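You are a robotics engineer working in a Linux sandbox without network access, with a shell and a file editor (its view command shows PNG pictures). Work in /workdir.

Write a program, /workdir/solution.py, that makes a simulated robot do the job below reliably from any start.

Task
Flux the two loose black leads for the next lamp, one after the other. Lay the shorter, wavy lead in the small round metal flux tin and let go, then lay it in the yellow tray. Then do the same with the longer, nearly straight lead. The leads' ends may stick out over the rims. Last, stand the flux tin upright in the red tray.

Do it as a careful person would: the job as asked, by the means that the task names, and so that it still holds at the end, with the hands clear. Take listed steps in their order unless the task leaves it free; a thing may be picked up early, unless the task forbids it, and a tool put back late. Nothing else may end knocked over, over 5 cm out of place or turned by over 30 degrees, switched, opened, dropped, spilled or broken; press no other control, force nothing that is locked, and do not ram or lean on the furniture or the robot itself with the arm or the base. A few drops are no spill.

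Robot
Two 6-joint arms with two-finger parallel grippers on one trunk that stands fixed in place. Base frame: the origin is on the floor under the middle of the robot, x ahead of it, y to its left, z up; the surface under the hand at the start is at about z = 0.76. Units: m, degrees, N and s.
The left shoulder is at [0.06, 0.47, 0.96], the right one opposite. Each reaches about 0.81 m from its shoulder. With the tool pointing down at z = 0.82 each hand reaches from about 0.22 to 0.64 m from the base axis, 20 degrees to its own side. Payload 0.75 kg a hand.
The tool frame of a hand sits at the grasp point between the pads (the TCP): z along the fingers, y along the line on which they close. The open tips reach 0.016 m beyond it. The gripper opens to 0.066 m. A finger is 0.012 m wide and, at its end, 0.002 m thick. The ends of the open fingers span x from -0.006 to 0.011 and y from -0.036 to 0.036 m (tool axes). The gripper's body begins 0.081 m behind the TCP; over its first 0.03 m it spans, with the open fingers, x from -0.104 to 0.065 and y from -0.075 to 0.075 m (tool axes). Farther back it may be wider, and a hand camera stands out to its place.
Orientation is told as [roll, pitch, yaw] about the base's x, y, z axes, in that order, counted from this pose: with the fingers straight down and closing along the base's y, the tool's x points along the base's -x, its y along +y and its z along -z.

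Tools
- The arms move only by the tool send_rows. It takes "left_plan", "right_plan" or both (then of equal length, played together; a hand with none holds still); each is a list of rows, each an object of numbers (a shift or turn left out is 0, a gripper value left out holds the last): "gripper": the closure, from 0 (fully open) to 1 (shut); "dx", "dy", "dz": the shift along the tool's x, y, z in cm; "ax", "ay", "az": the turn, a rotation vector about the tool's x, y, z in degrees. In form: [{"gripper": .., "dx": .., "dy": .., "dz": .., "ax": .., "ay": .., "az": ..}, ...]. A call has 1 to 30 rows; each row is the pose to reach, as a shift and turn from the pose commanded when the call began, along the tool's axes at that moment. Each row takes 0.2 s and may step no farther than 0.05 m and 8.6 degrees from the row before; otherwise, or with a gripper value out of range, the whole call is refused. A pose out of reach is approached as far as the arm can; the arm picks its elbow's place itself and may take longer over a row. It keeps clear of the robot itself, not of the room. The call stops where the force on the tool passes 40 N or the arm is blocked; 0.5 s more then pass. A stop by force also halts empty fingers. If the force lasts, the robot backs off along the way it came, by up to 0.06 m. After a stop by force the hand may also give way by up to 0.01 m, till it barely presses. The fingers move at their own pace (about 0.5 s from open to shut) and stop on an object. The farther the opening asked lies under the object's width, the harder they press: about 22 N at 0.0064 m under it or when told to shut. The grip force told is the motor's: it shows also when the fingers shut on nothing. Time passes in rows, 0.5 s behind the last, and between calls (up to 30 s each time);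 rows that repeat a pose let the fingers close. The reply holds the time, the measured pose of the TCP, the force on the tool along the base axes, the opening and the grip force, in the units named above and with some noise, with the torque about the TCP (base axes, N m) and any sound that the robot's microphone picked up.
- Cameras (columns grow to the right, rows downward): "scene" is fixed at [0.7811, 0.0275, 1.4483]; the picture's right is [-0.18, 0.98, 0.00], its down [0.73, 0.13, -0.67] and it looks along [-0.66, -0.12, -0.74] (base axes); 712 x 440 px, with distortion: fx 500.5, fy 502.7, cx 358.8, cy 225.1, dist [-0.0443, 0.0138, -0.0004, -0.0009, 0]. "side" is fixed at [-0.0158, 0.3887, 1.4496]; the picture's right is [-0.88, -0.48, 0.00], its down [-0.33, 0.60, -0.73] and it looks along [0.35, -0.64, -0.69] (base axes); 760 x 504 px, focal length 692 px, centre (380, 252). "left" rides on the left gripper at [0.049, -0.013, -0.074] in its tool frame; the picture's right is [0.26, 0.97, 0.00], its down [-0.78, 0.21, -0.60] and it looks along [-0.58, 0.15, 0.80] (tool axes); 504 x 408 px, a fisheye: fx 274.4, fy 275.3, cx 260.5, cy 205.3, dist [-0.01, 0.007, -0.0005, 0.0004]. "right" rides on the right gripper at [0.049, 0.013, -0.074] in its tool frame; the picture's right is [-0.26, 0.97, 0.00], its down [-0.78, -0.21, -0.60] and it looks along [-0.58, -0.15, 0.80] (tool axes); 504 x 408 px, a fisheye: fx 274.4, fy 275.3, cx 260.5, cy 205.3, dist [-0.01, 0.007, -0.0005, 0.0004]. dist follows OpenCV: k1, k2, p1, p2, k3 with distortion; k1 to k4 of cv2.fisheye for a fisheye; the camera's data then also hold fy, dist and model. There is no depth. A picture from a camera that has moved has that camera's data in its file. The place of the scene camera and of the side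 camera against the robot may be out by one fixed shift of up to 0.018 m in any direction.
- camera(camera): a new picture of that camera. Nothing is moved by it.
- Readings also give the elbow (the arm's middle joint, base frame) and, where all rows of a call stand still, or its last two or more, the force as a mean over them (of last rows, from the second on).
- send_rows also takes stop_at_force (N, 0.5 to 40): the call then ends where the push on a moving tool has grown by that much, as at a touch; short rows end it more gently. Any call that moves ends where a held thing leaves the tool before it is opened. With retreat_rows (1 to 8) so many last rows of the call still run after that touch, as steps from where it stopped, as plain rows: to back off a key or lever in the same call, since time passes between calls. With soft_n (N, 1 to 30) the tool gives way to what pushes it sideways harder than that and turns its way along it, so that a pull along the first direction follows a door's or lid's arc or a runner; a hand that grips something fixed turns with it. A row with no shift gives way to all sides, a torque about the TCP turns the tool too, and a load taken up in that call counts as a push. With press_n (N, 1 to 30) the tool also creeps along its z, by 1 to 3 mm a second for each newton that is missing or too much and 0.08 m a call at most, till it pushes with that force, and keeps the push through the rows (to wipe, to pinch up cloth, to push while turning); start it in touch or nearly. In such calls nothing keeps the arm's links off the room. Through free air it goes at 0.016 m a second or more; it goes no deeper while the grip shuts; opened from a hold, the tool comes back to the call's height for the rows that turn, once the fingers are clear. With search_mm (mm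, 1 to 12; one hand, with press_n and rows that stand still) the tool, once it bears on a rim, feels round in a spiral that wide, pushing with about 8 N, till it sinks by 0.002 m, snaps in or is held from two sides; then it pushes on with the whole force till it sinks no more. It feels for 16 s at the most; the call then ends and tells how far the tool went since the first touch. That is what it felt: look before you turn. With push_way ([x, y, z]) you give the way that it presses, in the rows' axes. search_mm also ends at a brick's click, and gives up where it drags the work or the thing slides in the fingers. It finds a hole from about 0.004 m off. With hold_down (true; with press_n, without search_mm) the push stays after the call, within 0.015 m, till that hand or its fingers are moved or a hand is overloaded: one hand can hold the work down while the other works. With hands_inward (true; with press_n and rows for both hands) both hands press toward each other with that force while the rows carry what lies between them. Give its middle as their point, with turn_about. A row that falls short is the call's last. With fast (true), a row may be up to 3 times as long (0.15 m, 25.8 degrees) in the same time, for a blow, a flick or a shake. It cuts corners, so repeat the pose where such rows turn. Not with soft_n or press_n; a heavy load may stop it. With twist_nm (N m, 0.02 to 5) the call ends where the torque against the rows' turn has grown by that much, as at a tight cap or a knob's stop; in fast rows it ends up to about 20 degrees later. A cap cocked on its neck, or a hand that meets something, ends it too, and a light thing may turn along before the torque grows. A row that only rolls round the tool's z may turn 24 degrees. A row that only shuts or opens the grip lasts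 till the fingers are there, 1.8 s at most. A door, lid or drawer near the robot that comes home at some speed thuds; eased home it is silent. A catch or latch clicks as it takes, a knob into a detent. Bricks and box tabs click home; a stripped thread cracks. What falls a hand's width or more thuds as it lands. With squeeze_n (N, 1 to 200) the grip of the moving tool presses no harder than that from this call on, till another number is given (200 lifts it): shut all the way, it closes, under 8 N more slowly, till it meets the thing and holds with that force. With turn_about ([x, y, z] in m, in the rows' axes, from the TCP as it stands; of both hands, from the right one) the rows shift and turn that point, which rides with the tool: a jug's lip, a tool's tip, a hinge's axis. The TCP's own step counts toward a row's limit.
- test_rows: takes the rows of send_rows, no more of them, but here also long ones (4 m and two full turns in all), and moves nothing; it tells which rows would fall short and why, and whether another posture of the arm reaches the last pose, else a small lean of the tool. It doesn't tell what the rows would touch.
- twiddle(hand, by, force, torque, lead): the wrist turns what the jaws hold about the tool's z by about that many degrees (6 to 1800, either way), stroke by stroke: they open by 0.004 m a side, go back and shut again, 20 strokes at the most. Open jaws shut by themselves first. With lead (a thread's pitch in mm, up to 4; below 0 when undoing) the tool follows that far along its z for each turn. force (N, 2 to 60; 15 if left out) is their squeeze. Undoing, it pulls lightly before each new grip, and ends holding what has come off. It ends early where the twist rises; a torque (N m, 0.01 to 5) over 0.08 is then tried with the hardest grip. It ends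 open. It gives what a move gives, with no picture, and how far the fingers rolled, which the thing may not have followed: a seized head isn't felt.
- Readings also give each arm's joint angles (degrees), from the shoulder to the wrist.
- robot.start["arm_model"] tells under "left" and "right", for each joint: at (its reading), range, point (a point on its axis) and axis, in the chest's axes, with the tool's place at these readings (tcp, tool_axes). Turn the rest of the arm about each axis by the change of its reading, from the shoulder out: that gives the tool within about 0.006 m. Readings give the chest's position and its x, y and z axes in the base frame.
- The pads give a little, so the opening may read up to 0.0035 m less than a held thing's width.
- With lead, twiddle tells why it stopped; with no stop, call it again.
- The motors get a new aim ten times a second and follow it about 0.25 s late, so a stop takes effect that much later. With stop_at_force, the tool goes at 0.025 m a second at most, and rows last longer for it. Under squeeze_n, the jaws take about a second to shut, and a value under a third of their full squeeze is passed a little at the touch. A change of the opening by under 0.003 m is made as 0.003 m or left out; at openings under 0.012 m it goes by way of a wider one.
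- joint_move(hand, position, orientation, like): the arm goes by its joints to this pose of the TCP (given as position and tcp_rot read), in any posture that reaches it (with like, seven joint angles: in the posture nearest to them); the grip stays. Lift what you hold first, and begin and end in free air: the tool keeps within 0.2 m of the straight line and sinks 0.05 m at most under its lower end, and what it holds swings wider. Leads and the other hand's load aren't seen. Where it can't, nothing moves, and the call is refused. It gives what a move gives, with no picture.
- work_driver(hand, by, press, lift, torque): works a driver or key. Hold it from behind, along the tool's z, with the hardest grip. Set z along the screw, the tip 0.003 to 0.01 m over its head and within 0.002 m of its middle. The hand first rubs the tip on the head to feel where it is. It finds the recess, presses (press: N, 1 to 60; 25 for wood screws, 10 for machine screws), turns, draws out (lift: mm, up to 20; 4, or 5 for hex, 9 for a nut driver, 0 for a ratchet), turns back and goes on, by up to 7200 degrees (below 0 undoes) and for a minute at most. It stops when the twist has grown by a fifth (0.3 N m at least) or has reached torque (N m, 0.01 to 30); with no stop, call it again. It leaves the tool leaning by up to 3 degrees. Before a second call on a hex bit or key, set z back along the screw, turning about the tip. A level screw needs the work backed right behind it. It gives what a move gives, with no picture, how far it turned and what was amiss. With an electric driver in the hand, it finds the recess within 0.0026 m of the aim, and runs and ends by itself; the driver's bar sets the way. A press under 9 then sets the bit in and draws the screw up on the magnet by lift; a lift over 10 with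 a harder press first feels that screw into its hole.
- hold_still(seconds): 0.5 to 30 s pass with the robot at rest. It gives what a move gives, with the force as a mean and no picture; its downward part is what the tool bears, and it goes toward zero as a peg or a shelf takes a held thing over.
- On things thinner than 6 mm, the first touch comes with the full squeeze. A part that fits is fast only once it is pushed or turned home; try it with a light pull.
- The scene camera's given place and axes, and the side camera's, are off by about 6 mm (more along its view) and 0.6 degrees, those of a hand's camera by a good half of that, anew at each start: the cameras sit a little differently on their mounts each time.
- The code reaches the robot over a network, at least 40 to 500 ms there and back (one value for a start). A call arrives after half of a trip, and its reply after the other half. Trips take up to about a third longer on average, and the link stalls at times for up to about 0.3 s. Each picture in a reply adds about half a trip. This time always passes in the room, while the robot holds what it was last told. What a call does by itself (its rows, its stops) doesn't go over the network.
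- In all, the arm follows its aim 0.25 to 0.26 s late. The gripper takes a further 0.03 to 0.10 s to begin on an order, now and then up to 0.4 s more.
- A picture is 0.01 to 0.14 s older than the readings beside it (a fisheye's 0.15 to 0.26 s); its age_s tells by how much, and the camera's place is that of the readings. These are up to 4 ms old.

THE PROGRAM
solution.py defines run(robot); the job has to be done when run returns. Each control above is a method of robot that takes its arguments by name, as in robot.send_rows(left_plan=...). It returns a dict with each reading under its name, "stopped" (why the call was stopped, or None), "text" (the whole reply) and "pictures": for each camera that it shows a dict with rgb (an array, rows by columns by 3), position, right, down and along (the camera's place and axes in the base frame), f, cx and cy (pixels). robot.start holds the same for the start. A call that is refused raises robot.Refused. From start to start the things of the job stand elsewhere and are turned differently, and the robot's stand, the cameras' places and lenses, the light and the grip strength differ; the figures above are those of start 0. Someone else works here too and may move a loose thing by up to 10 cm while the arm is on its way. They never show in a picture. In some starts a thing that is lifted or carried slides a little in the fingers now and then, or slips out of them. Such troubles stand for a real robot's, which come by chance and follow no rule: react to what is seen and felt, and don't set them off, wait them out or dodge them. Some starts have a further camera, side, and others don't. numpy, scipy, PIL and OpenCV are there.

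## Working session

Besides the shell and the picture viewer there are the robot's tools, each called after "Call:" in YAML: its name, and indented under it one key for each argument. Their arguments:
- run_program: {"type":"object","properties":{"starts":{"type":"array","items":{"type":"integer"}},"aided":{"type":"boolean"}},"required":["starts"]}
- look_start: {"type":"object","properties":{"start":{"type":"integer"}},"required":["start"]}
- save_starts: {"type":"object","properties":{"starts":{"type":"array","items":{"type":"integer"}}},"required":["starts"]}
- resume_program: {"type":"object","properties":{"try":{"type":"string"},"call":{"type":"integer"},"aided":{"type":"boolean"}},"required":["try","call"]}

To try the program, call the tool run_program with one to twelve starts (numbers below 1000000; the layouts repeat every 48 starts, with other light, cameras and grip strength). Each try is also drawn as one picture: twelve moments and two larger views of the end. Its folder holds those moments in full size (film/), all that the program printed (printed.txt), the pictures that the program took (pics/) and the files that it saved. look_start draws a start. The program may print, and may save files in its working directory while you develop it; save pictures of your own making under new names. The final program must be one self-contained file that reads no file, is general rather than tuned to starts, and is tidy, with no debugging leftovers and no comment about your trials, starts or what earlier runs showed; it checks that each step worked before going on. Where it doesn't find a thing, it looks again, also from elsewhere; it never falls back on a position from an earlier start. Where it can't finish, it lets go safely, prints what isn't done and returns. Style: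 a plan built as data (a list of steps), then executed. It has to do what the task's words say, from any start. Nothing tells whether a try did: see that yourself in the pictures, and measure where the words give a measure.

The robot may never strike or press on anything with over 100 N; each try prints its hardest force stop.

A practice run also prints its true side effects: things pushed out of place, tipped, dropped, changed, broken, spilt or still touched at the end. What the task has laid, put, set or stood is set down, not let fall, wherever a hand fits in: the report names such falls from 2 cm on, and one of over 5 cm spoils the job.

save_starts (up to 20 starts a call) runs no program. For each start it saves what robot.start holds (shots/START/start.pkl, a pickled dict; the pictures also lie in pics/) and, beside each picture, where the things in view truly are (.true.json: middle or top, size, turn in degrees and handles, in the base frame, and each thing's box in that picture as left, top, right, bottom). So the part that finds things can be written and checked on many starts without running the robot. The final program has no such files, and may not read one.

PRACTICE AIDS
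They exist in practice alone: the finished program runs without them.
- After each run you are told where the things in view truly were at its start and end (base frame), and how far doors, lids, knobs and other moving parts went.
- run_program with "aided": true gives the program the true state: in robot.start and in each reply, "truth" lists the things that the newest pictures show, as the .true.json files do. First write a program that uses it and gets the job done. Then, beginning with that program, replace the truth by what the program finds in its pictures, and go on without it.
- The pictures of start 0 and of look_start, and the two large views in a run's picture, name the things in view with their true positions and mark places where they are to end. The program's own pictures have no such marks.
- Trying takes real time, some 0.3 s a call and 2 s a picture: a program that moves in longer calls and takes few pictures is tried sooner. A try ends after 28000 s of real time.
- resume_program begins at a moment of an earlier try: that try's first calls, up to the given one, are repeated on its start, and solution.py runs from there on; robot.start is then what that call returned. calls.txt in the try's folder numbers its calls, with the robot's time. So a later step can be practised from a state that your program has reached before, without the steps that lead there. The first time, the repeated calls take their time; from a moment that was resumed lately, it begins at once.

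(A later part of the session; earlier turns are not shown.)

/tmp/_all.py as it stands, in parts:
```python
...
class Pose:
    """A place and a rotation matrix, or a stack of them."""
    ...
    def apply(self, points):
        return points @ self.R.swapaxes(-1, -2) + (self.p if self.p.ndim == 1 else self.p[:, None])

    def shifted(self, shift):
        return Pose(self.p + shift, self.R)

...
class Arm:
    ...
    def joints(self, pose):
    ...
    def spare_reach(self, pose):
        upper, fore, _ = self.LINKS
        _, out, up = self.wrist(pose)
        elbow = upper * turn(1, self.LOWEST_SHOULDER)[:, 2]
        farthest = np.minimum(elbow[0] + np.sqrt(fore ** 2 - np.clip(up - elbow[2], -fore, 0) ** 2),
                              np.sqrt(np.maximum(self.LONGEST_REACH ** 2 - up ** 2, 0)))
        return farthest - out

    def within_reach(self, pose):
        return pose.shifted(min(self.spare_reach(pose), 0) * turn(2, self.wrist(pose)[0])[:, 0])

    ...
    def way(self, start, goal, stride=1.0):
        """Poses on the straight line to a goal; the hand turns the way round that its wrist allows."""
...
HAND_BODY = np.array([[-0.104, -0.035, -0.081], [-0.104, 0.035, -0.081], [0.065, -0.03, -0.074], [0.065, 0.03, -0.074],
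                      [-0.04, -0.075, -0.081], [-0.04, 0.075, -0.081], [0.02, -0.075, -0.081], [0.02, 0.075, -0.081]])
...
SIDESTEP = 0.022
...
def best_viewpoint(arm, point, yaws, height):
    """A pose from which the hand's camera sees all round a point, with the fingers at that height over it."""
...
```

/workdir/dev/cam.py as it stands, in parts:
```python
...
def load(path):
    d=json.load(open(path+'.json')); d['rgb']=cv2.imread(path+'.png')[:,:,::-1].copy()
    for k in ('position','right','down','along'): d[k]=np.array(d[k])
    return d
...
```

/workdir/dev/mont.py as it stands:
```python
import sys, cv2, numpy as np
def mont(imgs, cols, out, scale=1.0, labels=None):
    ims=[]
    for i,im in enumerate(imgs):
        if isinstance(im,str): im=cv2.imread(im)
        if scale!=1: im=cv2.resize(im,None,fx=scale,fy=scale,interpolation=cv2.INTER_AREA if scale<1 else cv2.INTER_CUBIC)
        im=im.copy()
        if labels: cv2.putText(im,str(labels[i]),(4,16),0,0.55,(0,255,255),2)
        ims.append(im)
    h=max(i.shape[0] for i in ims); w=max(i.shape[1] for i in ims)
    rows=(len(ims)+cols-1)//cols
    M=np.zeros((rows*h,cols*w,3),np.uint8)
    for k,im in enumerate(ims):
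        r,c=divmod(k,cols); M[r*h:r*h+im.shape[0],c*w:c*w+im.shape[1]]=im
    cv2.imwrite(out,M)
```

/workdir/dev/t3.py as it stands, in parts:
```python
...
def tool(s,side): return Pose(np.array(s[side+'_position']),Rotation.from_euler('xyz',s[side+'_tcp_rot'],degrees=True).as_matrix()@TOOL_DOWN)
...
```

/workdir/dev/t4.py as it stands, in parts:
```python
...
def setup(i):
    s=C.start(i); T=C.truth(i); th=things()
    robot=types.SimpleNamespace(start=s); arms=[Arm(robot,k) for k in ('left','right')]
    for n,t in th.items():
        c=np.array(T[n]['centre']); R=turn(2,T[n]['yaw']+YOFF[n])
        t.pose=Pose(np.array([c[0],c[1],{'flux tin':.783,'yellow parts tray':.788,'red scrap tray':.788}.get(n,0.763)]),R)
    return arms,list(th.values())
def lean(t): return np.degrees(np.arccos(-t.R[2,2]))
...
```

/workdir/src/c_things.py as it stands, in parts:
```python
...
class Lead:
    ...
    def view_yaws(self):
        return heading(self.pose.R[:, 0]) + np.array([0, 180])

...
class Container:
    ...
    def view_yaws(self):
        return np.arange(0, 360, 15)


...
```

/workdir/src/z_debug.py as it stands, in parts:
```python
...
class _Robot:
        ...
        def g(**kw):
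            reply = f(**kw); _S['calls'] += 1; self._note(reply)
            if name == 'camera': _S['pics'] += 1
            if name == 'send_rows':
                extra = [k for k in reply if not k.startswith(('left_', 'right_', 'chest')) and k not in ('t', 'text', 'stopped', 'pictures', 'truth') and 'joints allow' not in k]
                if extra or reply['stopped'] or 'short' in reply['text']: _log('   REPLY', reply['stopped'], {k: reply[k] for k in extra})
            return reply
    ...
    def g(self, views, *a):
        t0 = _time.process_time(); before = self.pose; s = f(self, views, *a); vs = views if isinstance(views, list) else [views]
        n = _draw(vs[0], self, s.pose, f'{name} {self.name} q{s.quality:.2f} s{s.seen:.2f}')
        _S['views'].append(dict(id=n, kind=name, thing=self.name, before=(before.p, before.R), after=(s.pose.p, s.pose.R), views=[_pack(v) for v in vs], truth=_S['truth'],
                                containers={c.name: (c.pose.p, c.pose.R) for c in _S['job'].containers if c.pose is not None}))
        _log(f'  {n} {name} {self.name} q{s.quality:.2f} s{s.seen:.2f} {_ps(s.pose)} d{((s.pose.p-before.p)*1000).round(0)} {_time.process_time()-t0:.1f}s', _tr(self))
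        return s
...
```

```bash
cd /workdir; cat > dev/lg.sh <<'EOF'
#!/bin/sh
# lg.sh RUN from to : compact log
grep -v "   move " /workdir/runs/$1/log.txt | sed -e 's/^\[ */[/' | awk -F'[][ ]+' -v a=${2:-0} -v b=${3:-9999} '$2>=a && $2<=b' | sed -e 's/  */ /g' -e 's/rpy\[ */[/g' -e 's/\. / /g' -e 's/\.\]/]/g' -e 's/ lead / /' | cut -c1-${4:-190}
EOF
chmod +x dev/lg.sh; dev/lg.sh 010_start10 0 260; cat dev/vm.py
```

```text
[0 0.0] start wavy (253,51,763.0) [1 -0 -98]
[0 0.0] start straight (414,-155,762.9) [0 -2 -66]
[0 0.0] start flux tin (391,-16,783.0) [-0 0 -0]
[0 0.0] start yellow tray (467,90,788.0) [0 0 174]
[0 0.0] start red tray (520,-78,788.0) [0 0 90]
[0 0.0] STEP the wavy into the flux tin
[3 14.2] v01 examine flux tin q0.98 s1.00 (387,-13,783.0) [-0 -0 -0] d[-0 0 -0] 0.1s TRUE [385 -15 771] yaw -175.0 tilt 0 z [0.76, 0.783]
[7 23.5] v02 examine wavy q0.78 s1.00 (252,43,762.4) [1 -2 -97] d[-2 -7 -1] 1.1s TRUE [245 45 764] yaw -95.0 tilt 0 z [0.757, 0.772]
[12 41.5] v03 examine wavy q0.64 s1.00 (242,36,762.7) [-0 1 -97] d[-10 -7 0] 1.0s TRUE [245 45 764] yaw -95.0 tilt 0 z [0.757, 0.772]
[12 41.5] FAILED the wavy isn't where it was
[16 48.2] v04 examine wavy q0.62 s1.00 (242,36,762.6) [-0 1 -97] d[-10 -7 0] 1.0s TRUE [245 45 764] yaw -95.0 tilt 0 z [0.757, 0.772]
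[23 65.5] v05 examine wavy q0.58 s1.00 (242,36,762.7) [-0 1 -97] d[-11 -15 -0] 1.0s TRUE [245 45 764] yaw -95.0 tilt 0 z [0.757, 0.772]
[29 76.3] v06 examine wavy q0.71 s1.00 (242,36,762.5) [-0 2 -97] d[-3 0 -0] 1.1s TRUE [245 45 764] yaw -95.0 tilt 0 z [0.757, 0.772]
[36 95.9] v07 examine wavy q0.91 s0.75 (413,-164,761.3) [-74 -23 -73] d[-36 54 -2] 1.1s TRUE [245 45 764] yaw -95.0 tilt 0 z [0.757, 0.772]
[40 102.3] v08 examine wavy q0.85 s1.00 (410,-144,764.0) [80 -13 -58] d[-3 20 3] 1.2s TRUE [245 45 764] yaw -95.0 tilt 0 z [0.757, 0.772]
[40 102.3] take right cost 23.2 (414,-155,777.3) [-0 -20 -55] open 0.022 grounded True anchor [12 -7 1]
[42 110.1] v09 follow wavy q0.58 s0.72 (403,-137,763.9) [81 -14 -65] d[-6 7 -0] 0.0s TRUE [245 45 764] yaw -95.0 tilt 0 z [0.757, 0.772]
[51 122.2] sink 23 touch=True tipz=762.0 787.9/5 784.9/5 784.1/5 781.9/5 778.8/5 778.8/7 778.7/10 779.4/-1
[52 124.1] grip 0.0 -> 0.0025 push 0.0 z 779.6
[55 128.5] v10 follow flux tin q0.89 s0.83 (384,-11,782.9) [0 -0 0] d[ 0 -0 -0] 0.1s TRUE [385 -15 771] yaw -175.0 tilt 0 z [0.76, 0.783]
[55 128.5] lay cost 19.5 (386,-23,801.7) [12 2 -59] open 0.022 thing (382,-7,794.3) [91 9 -60] width 0.0025
[62 138.9] sink 10 touch=True tipz=790.8 812.8/6 810.2/5 809.3/7 807.7/7 807.3/8 807.2/-1
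[63 140.7] grip 0.022 -> 0.0216 push -0.3 z 807.2
[68 146.9] v11 examine wavy q0.73 s1.00 (382,-4,787.3) [93 23 123] d[ 0 2 -13] 1.3s TRUE [245 45 764] yaw -95.0 tilt 0 z [0.757, 0.772]
[68 146.9] result True
[68 146.9] STEP the wavy into the yellow tray
[70 151.9] v12 examine yellow tray q0.95 s0.97 (460,96,788.0) [0 0 -2] d[0 0 0] 0.1s TRUE [461 91 774] yaw -6.0 tilt 0 z [0.76, 0.788]
[75 168.2] v13 examine wavy q0.70 s1.00 (377,-19,788.7) [-81 -21 -64] d[ -5 -15 1] 1.2s TRUE [245 45 764] yaw -95.0 tilt 0 z [0.757, 0.772]
[75 168.2] FAILED the wavy isn't where it was
[79 174.2] v14 examine wavy q0.72 s1.00 (375,-15,788.1) [92 21 121] d[ -7 -11 1] 1.2s TRUE [245 45 764] yaw -95.0 tilt 0 z [0.757, 0.772]
[79 174.2] take left cost 16.9 (376,-18,789.5) [7 -10 -67] open 0.022 grounded True anchor [ 4 -16 2]
[81 180.3] v15 follow wavy q0.54 s0.69 (381,-25,788.1) [92 21 122] d[ 6 -10 0] 0.0s TRUE [245 45 764] yaw -95.0 tilt 0 z [0.757, 0.772]
[81 180.3] FAILED the wavy isn't where it was
[82 182.4] grip 0.0216 -> 0.0216 push 4.7 z 829.2
[87 188.1] v16 examine wavy q0.67 s1.00 (372,-15,789.4) [-98 -2 119] d[-3 0 1] 1.2s TRUE [245 45 764] yaw -95.0 tilt 0 z [0.757, 0.772]
[94 205.7] v17 examine wavy q0.71 s0.69 (250,120,757.7) [-112 2 88] d[-4 69 -5] 1.1s TRUE [245 45 764] yaw -95.0 tilt 0 z [0.757, 0.772]
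[100 217.2] v18 examine wavy q0.81 s0.84 (373,-17,796.2) [77 -1 120] d[-50 30 33] 1.0s TRUE [245 45 764] yaw -95.0 tilt 0 z [0.757, 0.772]
[104 223.3] v19 examine wavy q0.70 s1.00 (375,-16,787.4) [85 16 120] d[ 3 1 -9] 1.0s TRUE [245 45 764] yaw -95.0 tilt 0 z [0.757, 0.772]
[110 234.1] v20 examine wavy q0.72 s0.91 (245,-45,764.4) [100 26 -86] d[-21 42 1] 1.0s TRUE [245 45 764] yaw -95.0 tilt 0 z [0.757, 0.772]
[117 255.1] v21 examine wavy q0.78 s0.38 (281,-196,763.0) [0 -0 -72] d[ 56 -93 -0] 1.0s TRUE [245 45 764] yaw -95.0 tilt 0 z [0.757, 0.772]
[121 261.9] v22 examine wavy q0.67 s1.00 (259,-230,764.2) [92 -2 94] d[-23 -34 1] 1.1s TRUE [245 45 764] yaw -95.0 tilt 0 z [0.757, 0.772]
[132 289.3] v23 examine wavy q0.68 s1.00 (533,221,761.7) [-82 -10 -147] d[-22 -6 -1] 1.0s TRUE [245 45 764] yaw -95.0 tilt 0 z [0.757, 0.772]
[140 307.7] v24 examine wavy q0.74 s0.81 (375,315,764.1) [134 7 50] d[-21 23 1] 1.0s TRUE [245 45 764] yaw -95.0 tilt 0 z [0.757, 0.772]
[140 307.7] take left cost 22.9 (342,288,777.0) [0 0 -119] open 0.022 grounded True anchor [-36 -12 -0]
[143 324.1] v25 follow wavy q0.26 s0.69 (378,319,764.1) [134 7 58] d[ 3 4 -0] 0.0s TRUE [245 45 764] yaw -95.0 tilt 0 z [0.757, 0.772]
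[143 324.1] FAILED the wavy isn't where it was
[144 326.2] grip 0.0223 -> 0.0223 push 6.1 z 815.8
[149 332.1] v26 examine wavy q0.81 s0.25 (419,248,763.0) [180 0 -81] d[ 44 -67 -1] 1.0s TRUE [245 45 764] yaw -95.0 tilt 0 z [0.757, 0.772]
[156 350.4] v27 examine wavy q0.69 s0.94 (245,92,764.4) [100 21 -85] d[-8 41 1] 1.0s TRUE [245 45 764] yaw -95.0 tilt 0 z [0.757, 0.772]
[162 361.9] v28 examine wavy q0.80 s0.97 (382,-33,789.6) [106 15 -56] d[-40 14 27] 1.0s TRUE [245 45 764] yaw -95.0 tilt 0 z [0.757, 0.772]
[166 367.9] v29 examine wavy q0.77 s1.00 (369,-9,794.4) [88 28 119] d[-13 24 5] 1.0s TRUE [245 45 764] yaw -95.0 tilt 0 z [0.757, 0.772]
[166 367.9] take left cost 15.7 (370,-13,799.3) [7 -10 -67] open 0.022 grounded True anchor [ 3 -13 1]
[168 373.2] v30 follow wavy q0.59 s0.75 (375,-17,794.4) [88 28 119] d[ 6 -8 0] 0.0s TRUE [245 45 764] yaw -95.0 tilt 0 z [0.757, 0.772]
[183 392.4] sink 21 touch=True tipz=771.2 808.1/4 807.0/5 805.7/5 803.9/6 800.5/5 800.3/5 798.0/6 796.6/6 793.9/6 789.8/5 788.6/4 788.3/7 788.1/7 788.5/-3
[184 394.2] grip 0.0 -> 0.0004 push -0.7 z 788.8
[184 394.2] FAILED the wavy isn't in the fingers
[185 396.0] grip 0.014 -> 0.0144 push -1.4 z 789.0
[190 402.0] v31 examine wavy q0.68 s1.00 (375,-12,786.0) [-76 -22 -70] d[-1 5 2] 1.0s TRUE [245 45 764] yaw -95.0 tilt 0 z [0.757, 0.772]
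[197 419.1] v32 examine wavy q0.70 s0.91 (247,96,761.6) [-77 -25 -95] d[-6 45 -1] 1.0s TRUE [245 45 764] yaw -95.0 tilt 0 z [0.757, 0.772]
[203 431.2] v33 examine wavy q0.85 s0.66 (362,0,793.3) [59 1 116] d[-61 57 30] 1.0s TRUE [245 45 764] yaw -95.0 tilt 0 z [0.757, 0.772]
[207 437.8] v34 examine wavy q0.69 s1.00 (375,-15,787.6) [83 17 114] d[ 13 -15 -6] 1.0s TRUE [245 45 764] yaw -95.0 tilt 0 z [0.757, 0.772]
[213 448.8] v35 examine wavy q0.77 s1.00 (374,-12,785.8) [-77 -22 -70] d[-15 24 23] 1.0s TRUE [245 45 764] yaw -95.0 tilt 0 z [0.757, 0.772]
[213 448.8] take left cost 16.7 (374,-14,804.8) [-0 -10 -60] open 0.022 grounded False anchor [ 1 -2 -1]
[215 454.2] v36 follow wavy q0.87 s0.78 (379,-21,785.7) [-77 -22 -70] d[ 5 -9 -0] 0.0s TRUE [245 45 764] yaw -95.0 tilt 0 z [0.757, 0.772]
[223 465.1] sink 10 touch=False tipz=785.8 814.9/5 813.6/5 811.1/5 810.1/6 808.5/5 806.1/6 803.2/4
[224 466.9] grip 0.0 -> 0.0029 push 3.7 z 802.1
[227 474.2] v37 follow yellow tray q0.95 s0.54 (460,86,788.0) [0 0 174] d[0 0 0] 0.1s TRUE [461 91 774] yaw -6.0 tilt 0 z [0.76, 0.788]
[227 474.2] lay cost 15.4 (447,85,795.9) [12 -1 -148] open 0.022 thing (454,83,778.0) [-66 -11 -160] width 0.0029
[233 483.6] sink 11 touch=False tipz=780.7 807.7/5 804.2/5 802.7/6 800.3/6 797.4/5
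[234 485.4] grip 0.022 -> 0.022 push 5.1 z 797.0
[239 491.6] v38 examine wavy q0.78 s1.00 (438,75,777.1) [-67 -21 -155] d[-16 -9 -2] 1.0s TRUE [245 45 764] yaw -95.0 tilt 0 z [0.757, 0.772]
[239 491.6] result True
[239 491.6] STEP the straight into the flux tin
[245 509.0] v39 examine straight q0.81 s0.64 (458,-100,763.0) [-0 -0 -88] d[44 55 0] 1.1s TRUE [450 84 782] yaw 45.0 tilt 0 z [0.763, 0.802]
[249 515.7] v40 examine straight q0.80 s0.82 (465,-58,763.0) [-180 0 95] d[ 7 43 0] 1.0s TRUE [450 84 782] yaw 45.0 tilt 0 z [0.763, 0.802]
[249 515.7] take right cost 22.3 (468,-58,777.6) [7 10 -84] open 0.022 grounded True anchor [6 5 1]
[251 520.8] v41 follow straight q0.18 s1.00 (464,-57,763.0) [-180 0 94] d[-1 1 -0] 0.0s TRUE [450 84 782] yaw 45.0 tilt 0 z [0.763, 0.802]
[251 520.8] FAILED the straight isn't where it was
[252 522.8] grip 0.022 -> 0.022 push 6.1 z 818.8
[257 528.2] v42 examine straight q0.53 s1.00 (475,-73,763.0) [0 0 92] d[ 10 -16 0] 1.0s TRUE [450 84 782] yaw 45.0 tilt 0 z [0.763, 0.802]
import sys,glob
sys.path.insert(0,'/workdir/dev')
from mont import *
d=glob.glob('/workdir/runs/'+sys.argv[1]+'*')[0]
fs=sorted(glob.glob(d+'/v*.jpg'))
if len(sys.argv)>2:
    ids=[]
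    for a in sys.argv[2].split(','):
        ids+=list(range(int(a.split('-')[0]),int(a.split('-')[-1])+1))
    fs=[f for f in fs if int(f.split('/v')[-1][:-4]) in ids]
n=len(fs); cols=min(n,4 if n<=16 else 6)
mont(fs,cols,'/workdir/dev/m.png',float(sys.argv[3]) if len(sys.argv)>3 else (1 if n<=3 else 0.8 if n<=16 else 0.55))
```

```bash
cd /workdir; python dev/vm.py 010_start10 2,3,7,8,17,20,21,24,39 0.9; python - <<'EOF'
import sys; sys.path.insert(0,'dev')
from mont import *
mont([f'runs/010_start10/v{i:02d}.jpg' for i in (2,3,7,8,17,20,21,24,39)],3,'dev/m.png',0.95)
EOF
```

```text
(no output)
```

View /workdir/dev/m.png

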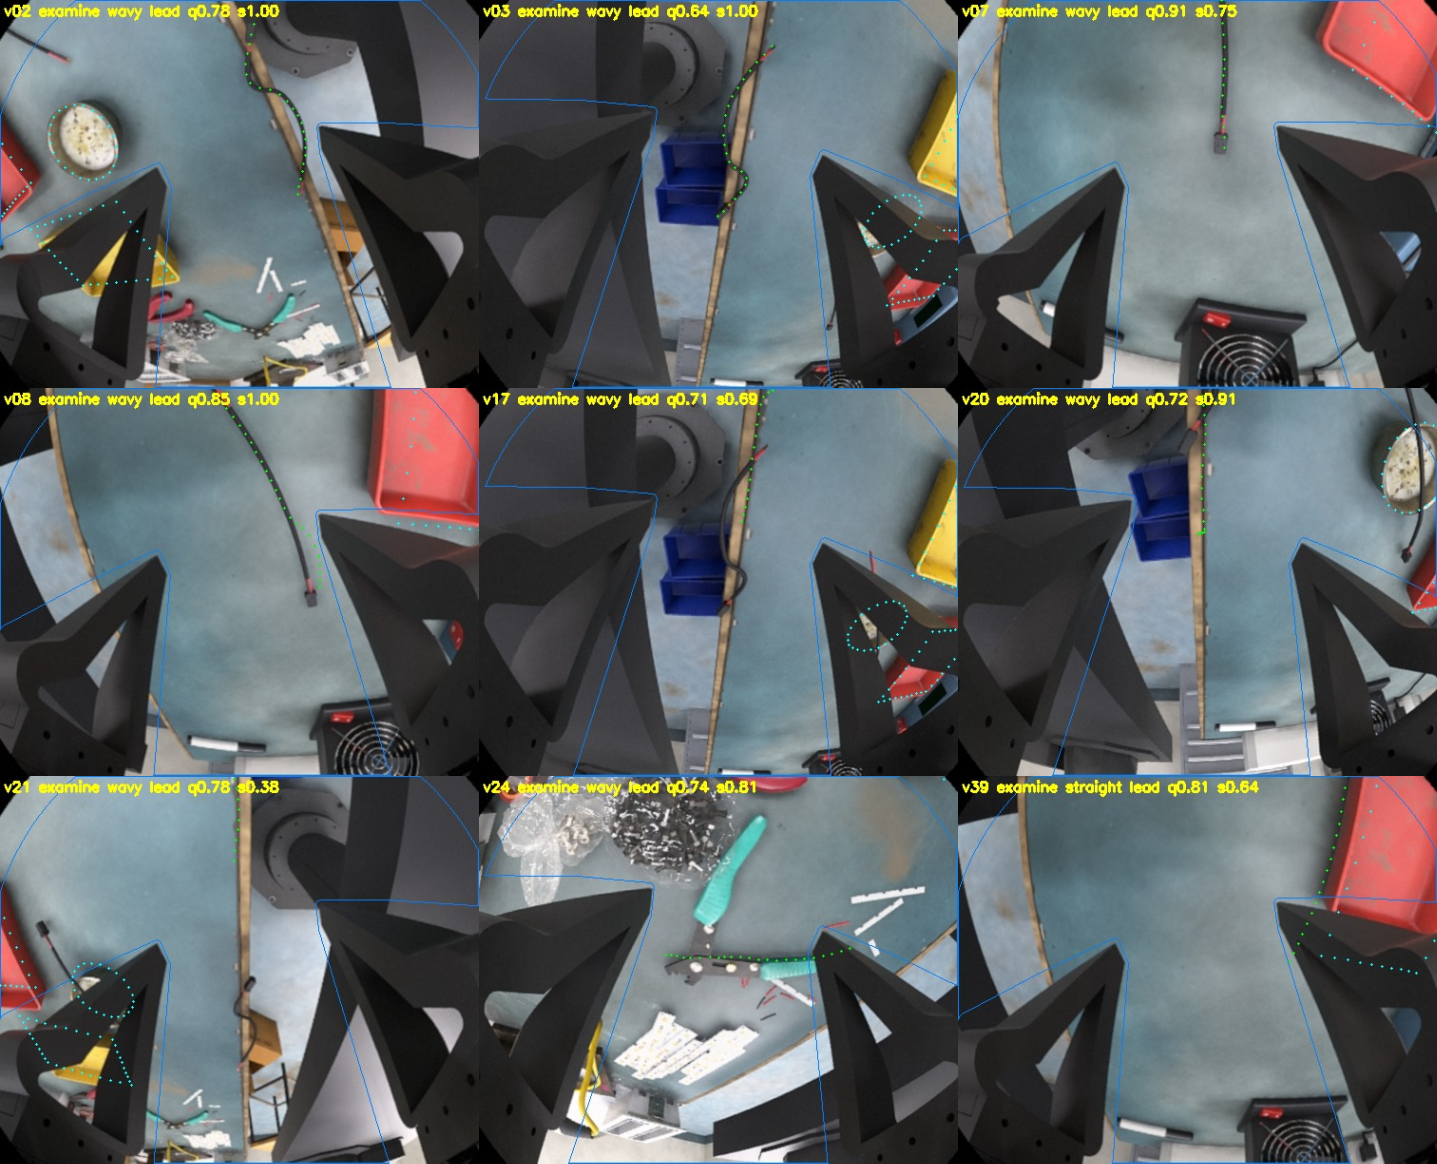

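```bash
cd /workdir; dev/lg.sh 010_start0 0 165 200 | grep -v "^\[0 "
```

```text
[3 14.0] v01 examine flux tin q1.00 s1.00 (254,-25,783.1) [-0 -0 0] d[ 0 -0 0] 0.1s TRUE [258 -31 771] yaw 142.0 tilt 0 z [0.76, 0.783]
[7 20.4] v02 examine wavy q0.98 s1.00 (346,25,762.3) [-0 1 87] d[ 5 -6 -1] 0.2s TRUE [345 22 765] yaw 89.0 tilt 0 z [0.759, 0.771]
[12 36.3] v03 examine wavy q0.90 s1.00 (343,30,762.2) [0 -3 86] d[-3 5 -0] 0.2s TRUE [345 22 765] yaw 89.0 tilt 0 z [0.759, 0.771]
[12 36.3] take left cost 18.9 (349,39,778.5) [7 0 -62] open 0.022 grounded True anchor [14 -5 -1]
[14 41.9] v04 follow wavy q0.88 s0.47 (346,30,762.1) [0 -3 88] d[ 3 -0 -0] 0.0s TRUE [345 22 765] yaw 89.0 tilt 0 z [0.759, 0.771]
[20 48.5] sink 22 touch=True tipz=767.9 788.0/3 786.7/4 785.3/5 785.0/6 784.8/-3
[21 50.1] grip 0.0 -> 0.0 push -1.5 z 785.3
[21 50.1] FAILED the wavy isn't in the fingers
[22 52.6] grip 0.014 -> 0.014 push 0.5 z 785.0
[27 58.8] v05 examine wavy q0.90 s1.00 (343,30,762.3) [0 -3 86] d[-4 3 -7] 0.2s TRUE [345 22 765] yaw 89.0 tilt 0 z [0.759, 0.771]
[27 58.8] take left cost 18.7 (349,39,778.5) [7 0 -62] open 0.022 grounded True anchor [14 -5 -1]
[29 65.7] v06 follow wavy q0.88 s0.47 (346,30,762.2) [0 -3 88] d[ 3 -0 -0] 0.0s TRUE [345 22 765] yaw 89.0 tilt 0 z [0.759, 0.771]
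[38 75.3] sink 24 touch=True tipz=760.8 790.1/6 787.0/6 784.9/4 782.5/6 781.6/4 779.6/5 777.7/7 777.7/-1
[39 76.9] grip 0.0 -> 0.0031 push -0.5 z 777.9
[42 81.3] v07 follow flux tin q0.99 s0.81 (260,-24,782.9) [-0 0 0] d[-0 0 0] 0.1s TRUE [258 -31 771] yaw 142.0 tilt 0 z [0.76, 0.783]
[42 81.3] lay cost 16.5 (266,-19,802.5) [1 1 -68] open 0.022 thing (258,-28,787.4) [6 0 80] width 0.0031
[49 89.7] sink 9 touch=False tipz=785.0 812.3/6 811.1/6 809.4/6 806.0/5 805.3/7 801.9/6
[50 92.1] grip 0.022 -> 0.0218 push 0.4 z 801.8
[55 98.2] v08 examine wavy q0.84 s1.00 (257,-23,786.6) [43 20 83] d[-1 6 -0] 1.1s TRUE [259 -34 787] yaw 84.0 tilt 0 z [0.76, 0.814]
[55 98.2] result True
[55 98.2] STEP the wavy into the yellow tray
[57 103.4] v09 examine yellow tray q0.93 s0.99 (427,91,788.0) [0 0 98] d[0 0 0] 0.1s TRUE [433 86 774] yaw 99.0 tilt 0 z [0.76, 0.788]
[57 103.4] take left cost 14.7 (265,-27,791.0) [0 0 -86] open 0.022 grounded True anchor [ 5 -13 -4]
[59 109.2] v10 follow wavy q0.79 s0.69 (260,-26,786.5) [43 20 82] d[ 3 -3 -0] 0.0s TRUE [259 -34 787] yaw 84.0 tilt 0 z [0.76, 0.814]
[71 121.6] sink 23 touch=True tipz=768.8 801.8/5 799.9/5 796.7/4 795.4/5 792.8/5 791.4/5 789.1/5 787.1/5 785.8/6 785.6/9 785.8/-1
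[72 123.2] grip 0.0 -> 0.0008 push 0.3 z 785.8
[72 123.2] FAILED the wavy isn't in the fingers
[73 125.6] grip 0.014 -> 0.014 push 0.1 z 785.9
[78 130.9] v11 examine wavy q0.79 s1.00 (251,-23,786.6) [35 16 82] d[-8 4 5] 1.1s TRUE [252 -35 785] yaw 83.0 tilt 0 z [0.76, 0.81]
[78 130.9] take left cost 14.0 (260,-27,790.4) [-7 0 -84] open 0.022 grounded False anchor [ 5 -13 -6]
[80 136.7] v12 follow wavy q0.78 s0.78 (253,-28,786.5) [35 16 80] d[ 2 -5 -0] 0.0s TRUE [252 -35 785] yaw 83.0 tilt 0 z [0.76, 0.81]
[87 144.2] sink 10 touch=False tipz=773.8 800.0/3 797.9/4 795.9/4 793.9/3 791.8/5 790.6/4
[88 145.8] grip 0.0 -> 0.0027 push 3.9 z 790.4
[91 150.6] v13 follow yellow tray q0.92 s0.49 (430,94,788.0) [0 0 98] d[0 0 0] 0.1s TRUE [433 86 774] yaw 99.0 tilt 0 z [0.76, 0.788]
[91 150.6] lay cost 13.1 (433,83,782.8) [1 5 -104] open 0.022 thing (426,90,778.2) [28 9 60] width 0.0027
[97 158.3] sink 7 touch=False tipz=766.0 790.8/6 789.2/6 785.8/4 785.5/5 782.6/4
[98 160.3] grip 0.022 -> 0.0218 push 0.4 z 782.4
[103 165.7] v14 examine wavy q0.88 s1.00 (430,88,766.3) [23 8 62] d[ 3 -2 -12] 1.3s TRUE [432 84 773] yaw 64.0 tilt 0 z [0.764, 0.781]
[103 165.7] result True
[103 165.7] STEP the straight into the flux tin
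[108 178.0] v15 examine straight q0.96 s1.00 (302,-244,762.9) [0 -1 -157] d[-4 -5 -0] 0.2s TRUE [ 301 -244 762] yaw 34.0 tilt 0 z [0.759, 0.765]
[108 178.0] take right cost 16.1 (299,-249,777.0) [0 0 22] open 0.022 grounded True anchor [ 9 4 -3]
[110 182.6] v16 follow straight q0.88 s0.85 (302,-243,762.9) [0 -1 -158] d[-0 1 0] 0.0s TRUE [ 301 -244 762] yaw 34.0 tilt 0 z [0.759, 0.765]
[118 191.2] sink 21 touch=True tipz=759.4 786.4/8 783.8/6 781.9/7 779.9/7 778.0/8 776.3/11 776.4/2
[119 192.8] grip 0.0 -> 0.0031 push 1.8 z 776.5
[122 199.1] v17 follow flux tin q0.99 s0.65 (262,-28,782.9) [-0 0 0] d[ 0 0 -0] 0.1s TRUE [263 -32 771] yaw 140.0 tilt 0 z [0.76, 0.783]
[122 199.1] lay cost 16.0 (263,-24,800.0) [0 -1 89] open 0.022 thing (259,-19,785.9) [0 0 -90] width 0.0031
[129 207.3] sink 12 touch=False tipz=784.1 812.6/6 809.8/7 807.4/5 803.9/6 803.0/6 801.2/5
[130 208.9] grip 0.022 -> 0.0222 push 5.0 z 797.9
[135 214.4] v18 examine straight q0.95 s1.00 (261,-22,782.9) [104 -4 -93] d[ 0 -2 -4] 1.2s TRUE [262 -24 778] yaw 100.0 tilt 0 z [0.766, 0.789]
[135 214.4] result True
[135 214.4] STEP the straight into the yellow tray
[140 231.0] v19 examine straight q0.97 s1.00 (260,-14,783.2) [100 2 -93] d[-1 7 0] 1.1s TRUE [262 -24 778] yaw 100.0 tilt 0 z [0.766, 0.789]
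[140 231.0] take left cost 17.3 (259,-27,795.9) [0 0 -93] open 0.022 grounded False anchor [ 9 -4 0]
[142 236.8] v20 follow straight q0.88 s0.88 (262,-12,783.2) [100 2 -93] d[2 2 0] 0.0s TRUE [262 -24 778] yaw 100.0 tilt 0 z [0.766, 0.789]
[148 243.4] sink 11 touch=False tipz=779.2 806.9/4 803.5/4 801.8/6 799.2/5 796.2/4
[149 245.0] grip 0.0 -> 0.0031 push 5.0 z 795.8
[152 251.5] v21 follow yellow tray q0.92 s0.70 (429,89,788.0) [0 0 98] d[0 0 0] 0.1s TRUE [433 86 774] yaw 99.0 tilt 0 z [0.76, 0.788]
[152 251.5] lay cost 17.2 (432,88,802.9) [-0 -2 -12] open 0.022 thing (420,90,789.8) [100 0 -12] width 0.0031
[159 259.9] sink 8 touch=False tipz=786.8 812.0/1 810.8/2 809.1/4 808.2/5 805.5/4 803.9/4
[160 261.9] grip 0.022 -> 0.0218 push -0.9 z 803.3
[165 266.8] v22 examine straight q0.91 s1.00 (418,85,790.7) [111 1 -13] d[-1 -2 -0] 1.0s TRUE [422 82 788] yaw -178.0 tilt 0 z [0.782, 0.795]
[165 266.8] result True
[165 266.8] STEP the flux tin into the red tray
```

```bash
cd /workdir; dev/lg.sh 010_start3 70 260 200 | grep -v "^\[0 "
```

```text
[79 137.5] sink 23 touch=True tipz=759.8 787.8/6 785.3/5 784.1/5 781.8/6 779.9/5 778.7/6 776.9/7 776.8/12 776.8/-3
[80 139.2] grip 0.0 -> 0.0026 push 0.2 z 776.9
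[82 144.6] REPLY stopped in row 13 (right hand): the held thing left the tool; the commanded pose is now the measured one {'stopped in row 13 (right hand)': 'the held thing left the tool; the commande
[82 144.6] FAILED the right arm was stopped: stopped in row 13 (right hand): the held thing left the tool; the commanded pose is now the measured one
[82 144.6] FAILED the straight isn't in the fingers
[83 146.3] grip 0.014 -> 0.0139 push 1.1 z 822.1
[88 151.4] v12 examine straight q0.87 s1.00 (421,-139,761.8) [118 1 79] d[ 8 -36 -46] 1.1s TRUE [ 420 -136 776] yaw -85.0 tilt 0 z [0.762, 0.789]
[92 157.1] v13 examine straight q0.84 s1.00 (419,-143,781.3) [113 -2 79] d[-1 -5 19] 1.1s TRUE [ 420 -136 776] yaw -85.0 tilt 0 z [0.762, 0.789]
[92 157.1] take right cost 16.0 (422,-131,800.0) [0 0 80] open 0.022 grounded True anchor [ 9 2 -0]
[94 164.9] v14 follow straight q0.74 s0.85 (418,-146,781.3) [113 -2 79] d[-1 -2 0] 0.0s TRUE [ 420 -136 776] yaw -85.0 tilt 0 z [0.762, 0.789]
[106 179.1] sink 21 touch=False tipz=771.3 808.6/5 806.0/5 805.2/4 802.8/5 799.3/5 798.4/5 796.6/5 794.4/5 792.2/5 790.0/6 788.3/6
[107 180.8] grip 0.0 -> 0.0046 push 6.2 z 788.0
[110 184.3] v15 follow flux tin q0.80 s0.60 (373,-83,783.0) [0 0 0] d[-29 42 0] 0.1s TRUE [379 -83 803] yaw 128.0 tilt 13 z [0.781, 0.824]
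[112 187.8] v16 follow flux tin q0.62 s0.58 (333,-61,783.0) [0 0 0] d[-40 22 -0] 0.1s TRUE [336 -56 802] yaw 157.0 tilt 13 z [0.781, 0.824]
[114 187.8] FAILED the right hand can't reach where the straight has to go
[114 187.8] lay cost 18.2 (359,-46,785.9) [0 2 111] open 0.022 thing (363,-59,767.5) [113 0 110] width 0.0026
[123 201.0] sink 10 touch=False tipz=770.4 797.2/8 796.6/10 795.3/10 793.4/9 790.7/9 790.0/10 787.9/9 787.3/9
[124 203.5] grip 0.022 -> 0.0224 push 0.5 z 787.2
[125 205.2] grip 0.0224 -> 0.0224 push 0.1 z 787.0
[128 215.6] v17 examine flux tin q0.57 s1.00 (459,163,783.0) [-0 -0 -0] d[-25 26 -0] 0.1s TRUE [331 -52 771] yaw 158.0 tilt 0 z [0.76, 0.783]
[133 226.6] v18 examine flux tin q0.96 s1.00 (328,-61,783.0) [-0 0 -0] d[0 0 0] 0.1s TRUE [331 -52 771] yaw 158.0 tilt 0 z [0.76, 0.783]
[137 233.8] v19 examine straight q0.98 s1.00 (359,-47,761.9) [112 2 109] d[-6 10 -7] 1.0s TRUE [360 -48 775] yaw -56.0 tilt 0 z [0.763, 0.787]
[137 233.8] take right cost 20.6 (342,-1,777.0) [0 0 110] open 0.022 grounded True anchor [45 -0 -0]
[139 240.8] v20 follow straight q0.92 s0.61 (364,-50,761.9) [112 2 109] d[ 5 -3 -0] 0.0s TRUE [360 -48 775] yaw -56.0 tilt 0 z [0.763, 0.787]
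[149 252.5] sink 22 touch=True tipz=758.8 786.9/5 784.3/5 783.4/5 780.8/5 780.3/5 777.7/4 776.0/4 775.5/10 775.8/-1
[150 254.2] grip 0.0 -> 0.0 push 0.2 z 776.0
[150 254.2] FAILED the straight isn't in the fingers
[151 256.1] grip 0.014 -> 0.0139 push -0.2 z 776.1
[156 262.0] v21 examine straight q0.96 s1.00 (359,-47,761.9) [110 2 108] d[-4 3 1] 1.0s TRUE [360 -48 775] yaw -56.0 tilt 0 z [0.763, 0.787]
[156 262.0] take right cost 20.7 (344,-1,777.0) [0 0 109] open 0.022 grounded True anchor [45 -0 -0]
[158 268.7] v22 follow straight q0.92 s0.64 (364,-48,761.9) [110 2 109] d[ 5 -0 0] 0.0s TRUE [360 -48 775] yaw -56.0 tilt 0 z [0.763, 0.787]
[169 281.5] sink 24 touch=True tipz=758.5 788.8/4 786.5/4 782.7/3 781.1/3 779.6/4 777.6/4 777.2/5 775.5/6 775.5/9 775.5/1
[170 283.2] grip 0.0 -> 0.0 push 0.0 z 775.4
[170 283.2] FAILED the straight isn't in the fingers
[171 285.3] grip 0.014 -> 0.0142 push -1.2 z 775.5
[176 291.3] v23 examine straight q0.94 s1.00 (362,-51,761.9) [103 -4 -73] d[-3 -6 2] 1.0s TRUE [362 -48 774] yaw -58.0 tilt 0 z [0.76, 0.787]
[176 291.3] take right cost 19.6 (367,-56,780.5) [17 -9 104] open 0.022 grounded True anchor [7 2 2]
[178 298.5] v24 follow straight q0.73 s1.00 (363,-54,761.9) [103 -4 -73] d[ 2 -3 -0] 0.0s TRUE [362 -48 774] yaw -58.0 tilt 0 z [0.76, 0.787]
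[186 307.9] sink 23 touch=True tipz=767.4 791.5/4 788.8/4 786.1/5 785.9/5 784.6/7 784.2/10 784.1/1
[187 309.6] grip 0.0 -> 0.003 push 0.8 z 787.6
[190 313.4] v25 follow flux tin q0.53 s0.60 (299,-31,783.0) [-0 -0 -0] d[-35 28 -0] 0.1s TRUE [294 -35 802] yaw -169.0 tilt 12 z [0.782, 0.823]
[192 313.4] FAILED the right hand can't reach where the straight has to go
[192 313.4] lay cost 19.0 (318,-29,785.6) [-0 -13 111] open 0.022 thing (318,-21,767.4) [120 -0 -70] width 0.003
[200 325.4] sink 8 touch=False tipz=769.1 794.9/8 793.7/9 792.1/8 791.2/10 789.2/10 788.0/12 786.6/12
[201 327.9] grip 0.022 -> 0.0215 push 1.0 z 787.0
[205 340.0] v26 examine flux tin q0.54 s1.00 (459,163,783.0) [0 -0 -0] d[-22 27 -0] 0.1s TRUE [280 -35 771] yaw -171.0 tilt 0 z [0.76, 0.783]
[210 352.0] v27 examine flux tin q0.92 s1.00 (271,-30,783.0) [-0 0 0] d[-0 0 0] 0.1s TRUE [280 -35 771] yaw -171.0 tilt 0 z [0.76, 0.783]
[214 356.9] v28 examine straight q0.98 s1.00 (306,-21,761.8) [115 1 100] d[-13 -1 -7] 1.0s TRUE [306 -19 774] yaw -66.0 tilt 0 z [0.76, 0.787]
[214 356.9] take left cost 18.6 (309,-18,780.5) [-17 -10 -77] open 0.022 grounded True anchor [ 3 1 -2]
[216 364.0] v29 follow straight q0.94 s0.82 (310,-43,761.9) [115 1 100] d[ 4 -22 0] 0.0s TRUE [306 -19 774] yaw -66.0 tilt 0 z [0.76, 0.787]
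[216 364.0] FAILED the straight isn't where it was
[217 365.8] grip 0.0221 -> 0.0221 push 4.8 z 819.6
[222 371.3] v30 examine straight q0.89 s1.00 (305,-19,764.1) [-0 -4 -81] d[-2 2 2] 0.2s TRUE [306 -19 774] yaw -66.0 tilt 0 z [0.76, 0.787]
[222 371.3] result False
```

```bash
cd /workdir; sed -n '/^\[165/,$p' runs/010_start0/log.txt | sed -e 's/  */ /g' | cut -c1-210; echo; sed -n '/^\[110/,/^\[128/p' runs/010_start3/log.txt | grep -v "v1[5-7]" | sed -e 's/  */ /g' | cut -c1-250
```

```text
[165 266.8] v22 examine straight lead q0.91 s1.00 (418,85,790.7) rpy[111. 1. -13.] d[-1. -2. -0.] 1.0s TRUE [422. 82. 788.] yaw -178.0 tilt 0 z [0.782, 0.795]
[165 266.8] result True
[165 266.8] STEP the flux tin into the red tray
[167 270.6] v23 examine red tray q0.88 s0.99 (437,-83,788.0) rpy[ 0. 0. -4.] d[0. 0. 0.] 0.1s TRUE [437. -94. 774.] yaw 171.0 tilt 0 z [0.76, 0.788]
[167 270.6] take right cost 15.6 (280,-45,788.9) rpy[ 8. 0. 30.] open 0.022 grounded False anchor [ 14. -25. -11.]
[170 281.7] v24 follow flux tin q1.00 s0.75 (261,-29,783.0) rpy[ 0. -0. 0.] d[-0. -8. 0.] 0.1s TRUE [263. -31. 771.] yaw 141.0 tilt 0 z [0.76, 0.783]
[176 288.6] sink 9 touch=False tipz=772.5 798.2/6 796.2/6 794.0/6 791.3/5 789.4/6
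[177 290.1] grip 0.0 -> 0.0027 push 9.2 z 789.2
[178 291.7] move r n=3 err [-0.4 -1.4 -4. ] at (280,-55,826.2) rpy[ 7. 0. 30.] q[59. 42. 81. 8. 54. 25.]
[180 296.1] v25 follow red tray q0.97 s0.31 (440,-90,788.0) rpy[ 0. 0. 172.] d[ 3. -7. 0.] 0.1s TRUE [437. -94. 774.] yaw 171.0 tilt 0 z [0.76, 0.788]
[180 296.1] lay cost 15.3 (428,-108,791.9) rpy[ 8. -0. -44.] open 0.022 thing (446,-83,786.0) rpy[ 0. -0. -74.] width 0.002
[186 303.8] sink 21 touch=True tipz=781.5 800.8/6 799.8/8 798.3/8 798.0/9 798.3/-2
[187 305.4] grip 0.022 -> 0.0218 push -1.5 z 798.5
[189 308.5] move r n=3 err [-3.1 0.6 -0.1] at (428,-67,879.4) rpy[ 0. 0. -45.] q[48. 55. 46. 0. 79. 93.]
[190 308.5] v26 examine flux tin q0.91 s1.00 (450,-78,783.0) rpy[-0. -0. -0.] d[ 0. 0. -0.] 0.1s TRUE [449. -87. 775.] yaw 58.0 tilt 0 z [0.764, 0.787]
[190 308.5] result True
[190 308.5] STEP the wavy lead into the yellow tray
[194 317.4] v27 examine wavy lead q0.98 s1.00 (433,88,766.1) rpy[17. 2. 64.] d[ 3. 0. -0.] 1.0s TRUE [432. 84. 772.] yaw 64.0 tilt 0 z [0.764, 0.781]
[194 317.4] result True
[194 317.4] STEP the straight lead into the yellow tray
[195 323.1] REPLY stopped in row 18 (right hand): the force on the tool passed its limit at 40 N (the readings are from after the stop); the commanded pose is now the measured one {'stops so far': '1, the harde
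[195 323.1] FAILED the right arm was stopped: stopped in row 18 (right hand): the force on the tool passed its limit at 40 N (the readings are from after the stop); the commanded pose is now the measured one
[196 324.3] REPLY stopped in row 3 (right hand): the force on the tool passed its limit at 40 N (the readings are from after the stop); the commanded pose is now the measured one {'stops so far': '2, the hardes
[196 324.3] FAILED the right arm was stopped: stopped in row 3 (right hand): the force on the tool passed its limit at 40 N (the readings are from after the stop); the commanded pose is now the measured one
[197 325.9] REPLY None {'stops so far': '2, the hardest at 40 N'}
[199 327.6] REPLY None {'stops so far': '2, the hardest at 40 N'}
[200 327.6] v28 examine straight lead q0.92 s1.00 (419,87,791.1) rpy[115. -5. -11.] d[1. 2. 0.] 1.1s TRUE [422. 82. 788.] yaw -178.0 tilt 0 z [0.782, 0.795]
[200 327.6] result True
[201 334.4] REPLY None {'stops so far': '2, the hardest at 40 N'}

[114 187.8] FAILED the right hand can't reach where the straight lead has to go
[114 187.8] lay cost 18.2 (359,-46,785.9) rpy[ 0. 2. 111.] open 0.022 thing (363,-59,767.5) rpy[113. 0. 110.] width 0.0026
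[123 201.0] sink 10 touch=False tipz=770.4 797.2/8 796.6/10 795.3/10 793.4/9 790.7/9 790.0/10 787.9/9 787.3/9
[124 203.5] grip 0.022 -> 0.0224 push 0.5 z 787.2
[125 205.2] grip 0.0224 -> 0.0224 push 0.1 z 787.0
[126 211.1] move r n=23 err [-3.3 1. 0. ] at (297,-349,1000.0) rpy[1. 0. 0.] q[ 26. -5. 108. 1. 77. 26.]
```

View /workdir/runs/010_start0/film.png

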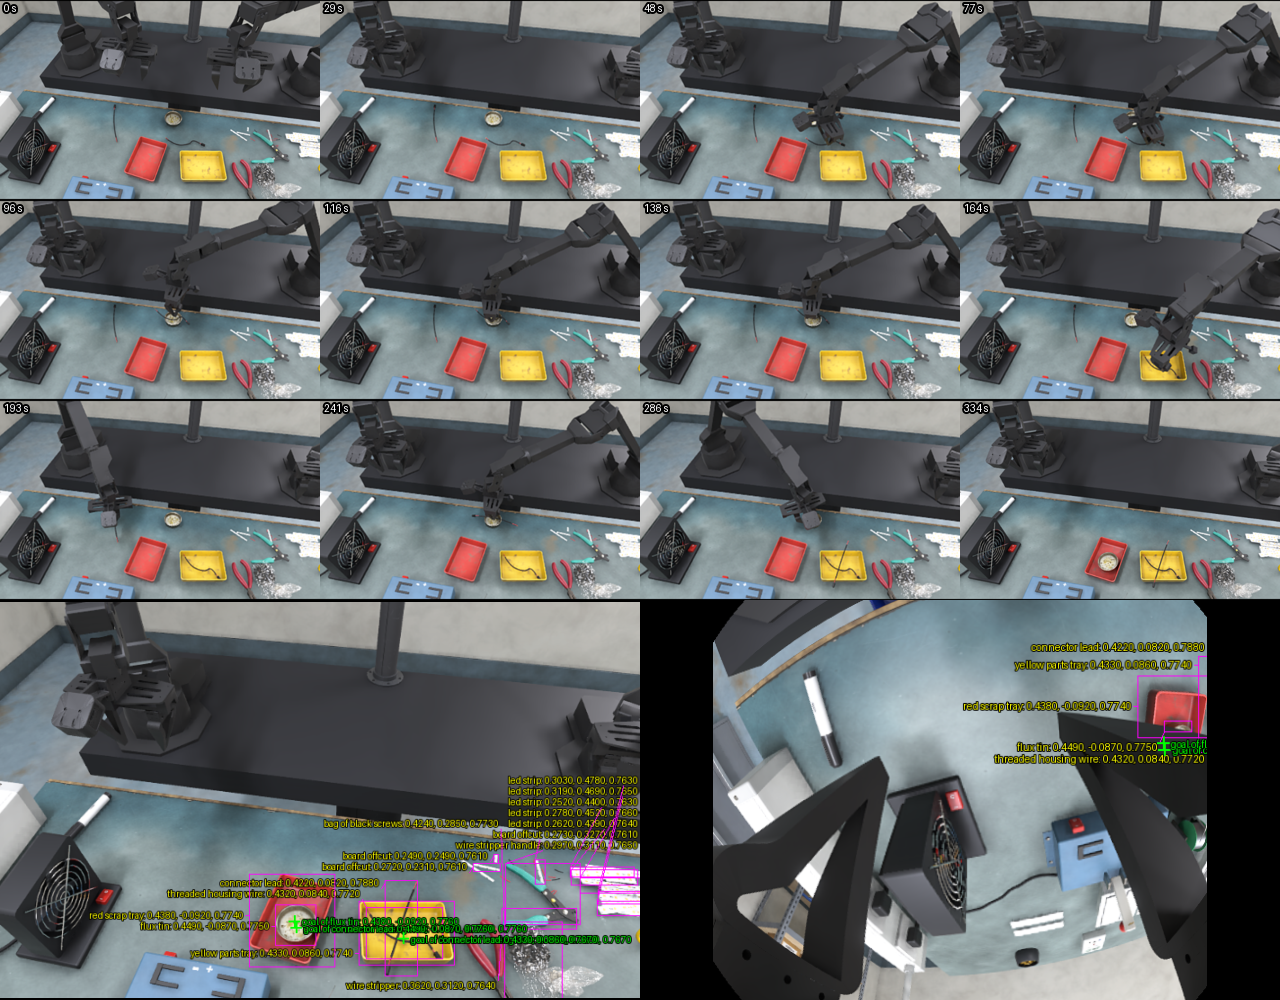

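```bash
cd /workdir/dev; grep "^\[19[56]" ../runs/010_start0/log.txt | grep REPLY | cut -c150-900; ls ../runs/010_start0/pics | tail -12 | tr '\n' ' '; cat > t9.py <<'EOF'
from t4 import *
import pickle
arms,(w,s,tin,yel,red)=setup(0); arm=arms[1]
E={e['id']:e for e in pickle.load(open('/workdir/runs/010_start0/views.pkl','rb'))}
def tool_of(d,side):
    l=d['lens']; A=np.array([l['right'],l['down'],l['along']]); sg=1 if side=='right' else -1
    At=np.array([[-0.26*sg,0.97,0],[-0.78,-0.21*sg,-0.6],[-0.58,-0.15*sg,0.8]])
    u,_,v=np.linalg.svd(A.T@At); R=u@v
    return Pose(np.array(l['position'])-R@[0.049,0.013*sg,-0.074],R)
T=tool_of(E['v27']['views'][0],'right'); arm.pose=T; print(T.p,arm.joints(T).round(0),arm.spare_reach(T))
s.pose=Pose(*E['v22']['after'])
c=best_viewpoint(arm,s.pose.p,s.view_yaws(),0.07); g=c.tool.shifted(SIDESTEP*c.tool.R[:,1]); print(c.cost,g.p,arm.joints(g).round(0))
for i,p in enumerate(arm.way(T,g,0.9)):
    q=arm.within_reach(p); print(i+1,q.p.round(3),arm.joints(q).round(0),round(arm.spare_reach(p),3),round(lean(p)),q.apply(HAND_BODY)[:,2].min().round(3))
EOF
python t9.py
```

```text
nded pose is now the measured one {'stops so far': '1, the hardest at 40 N', 'stopped in row 18 (right hand)': 'the force on the tool passed its limit at 40 N (the readings are from after the stop); the commanded pose is now the measured one'}
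ded pose is now the measured one {'stops so far': '2, the hardest at 40 N', 'stopped in row 3 (right hand)': 'the force on the tool passed its limit at 40 N (the readings are from after the stop); the commanded pose is now the measured one'}
212_right.json 212_right.png 223_right.json 223_right.png 225_right.json 225_right.png 227_right.json 227_right.png 232_right.json 232_right.png 234_right.json 234_right.png [0.424  0.035  0.8422] [54. 60. 46.  1. 54. -8.] 0.02640865136406212
2.5731523128275895 [0.3859 0.0857 0.8771] [60. 65. 30. -1. 65. 73.]
1 [0.422 0.038 0.844] [54. 61. 44.  0. 56. -3.] 0.023 19 0.892
2 [0.42  0.041 0.846] [55. 62. 42. -0. 58.  1.] 0.02 19 0.895
3 [0.418 0.043 0.848] [55. 62. 40. -0. 60.  6.] 0.017 18 0.898
4 [0.416 0.046 0.85 ] [56. 63. 38. -1. 62. 10.] 0.014 17 0.9
5 [0.413 0.049 0.852] [56. 64. 36. -1. 63. 15.] 0.012 17 0.902
6 [0.411 0.052 0.854] [56. 64. 34. -1. 65. 19.] 0.01 16 0.905
7 [0.409 0.055 0.856] [56. 65. 33. -0. 66. 24.] 0.008 16 0.907
8 [0.407 0.058 0.858] [57. 66. 31. -0. 67. 28.] 0.006 16 0.909
9 [0.405 0.06  0.86 ] [57. 66. 30. -0. 68. 32.] 0.005 16 0.911
10 [0.403 0.063 0.862] [57. 66. 29. -0. 68. 37.] 0.004 16 0.913
11 [0.401 0.066 0.864] [58. 67. 28.  0. 69. 41.] 0.003 16 0.916
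12 [0.399 0.069 0.865] [58. 67. 28.  0. 69. 46.] 0.002 16 0.918
13 [0.397 0.072 0.867] [58. 67. 28.  0. 69. 50.] 0.002 17 0.92
14 [0.394 0.074 0.869] [58. 66. 28.  0. 68. 54.] 0.002 17 0.922
15 [0.392 0.077 0.871] [59. 66. 28.  0. 68. 59.] 0.002 18 0.924
16 [0.39  0.08  0.873] [59. 66. 29. -0. 67. 63.] 0.003 18 0.926
17 [0.388 0.083 0.875] [59. 65. 29. -1. 66. 68.] 0.004 19 0.926
18 [0.386 0.086 0.877] [60. 65. 30. -1. 65. 73.] 0.005 20 0.927
```

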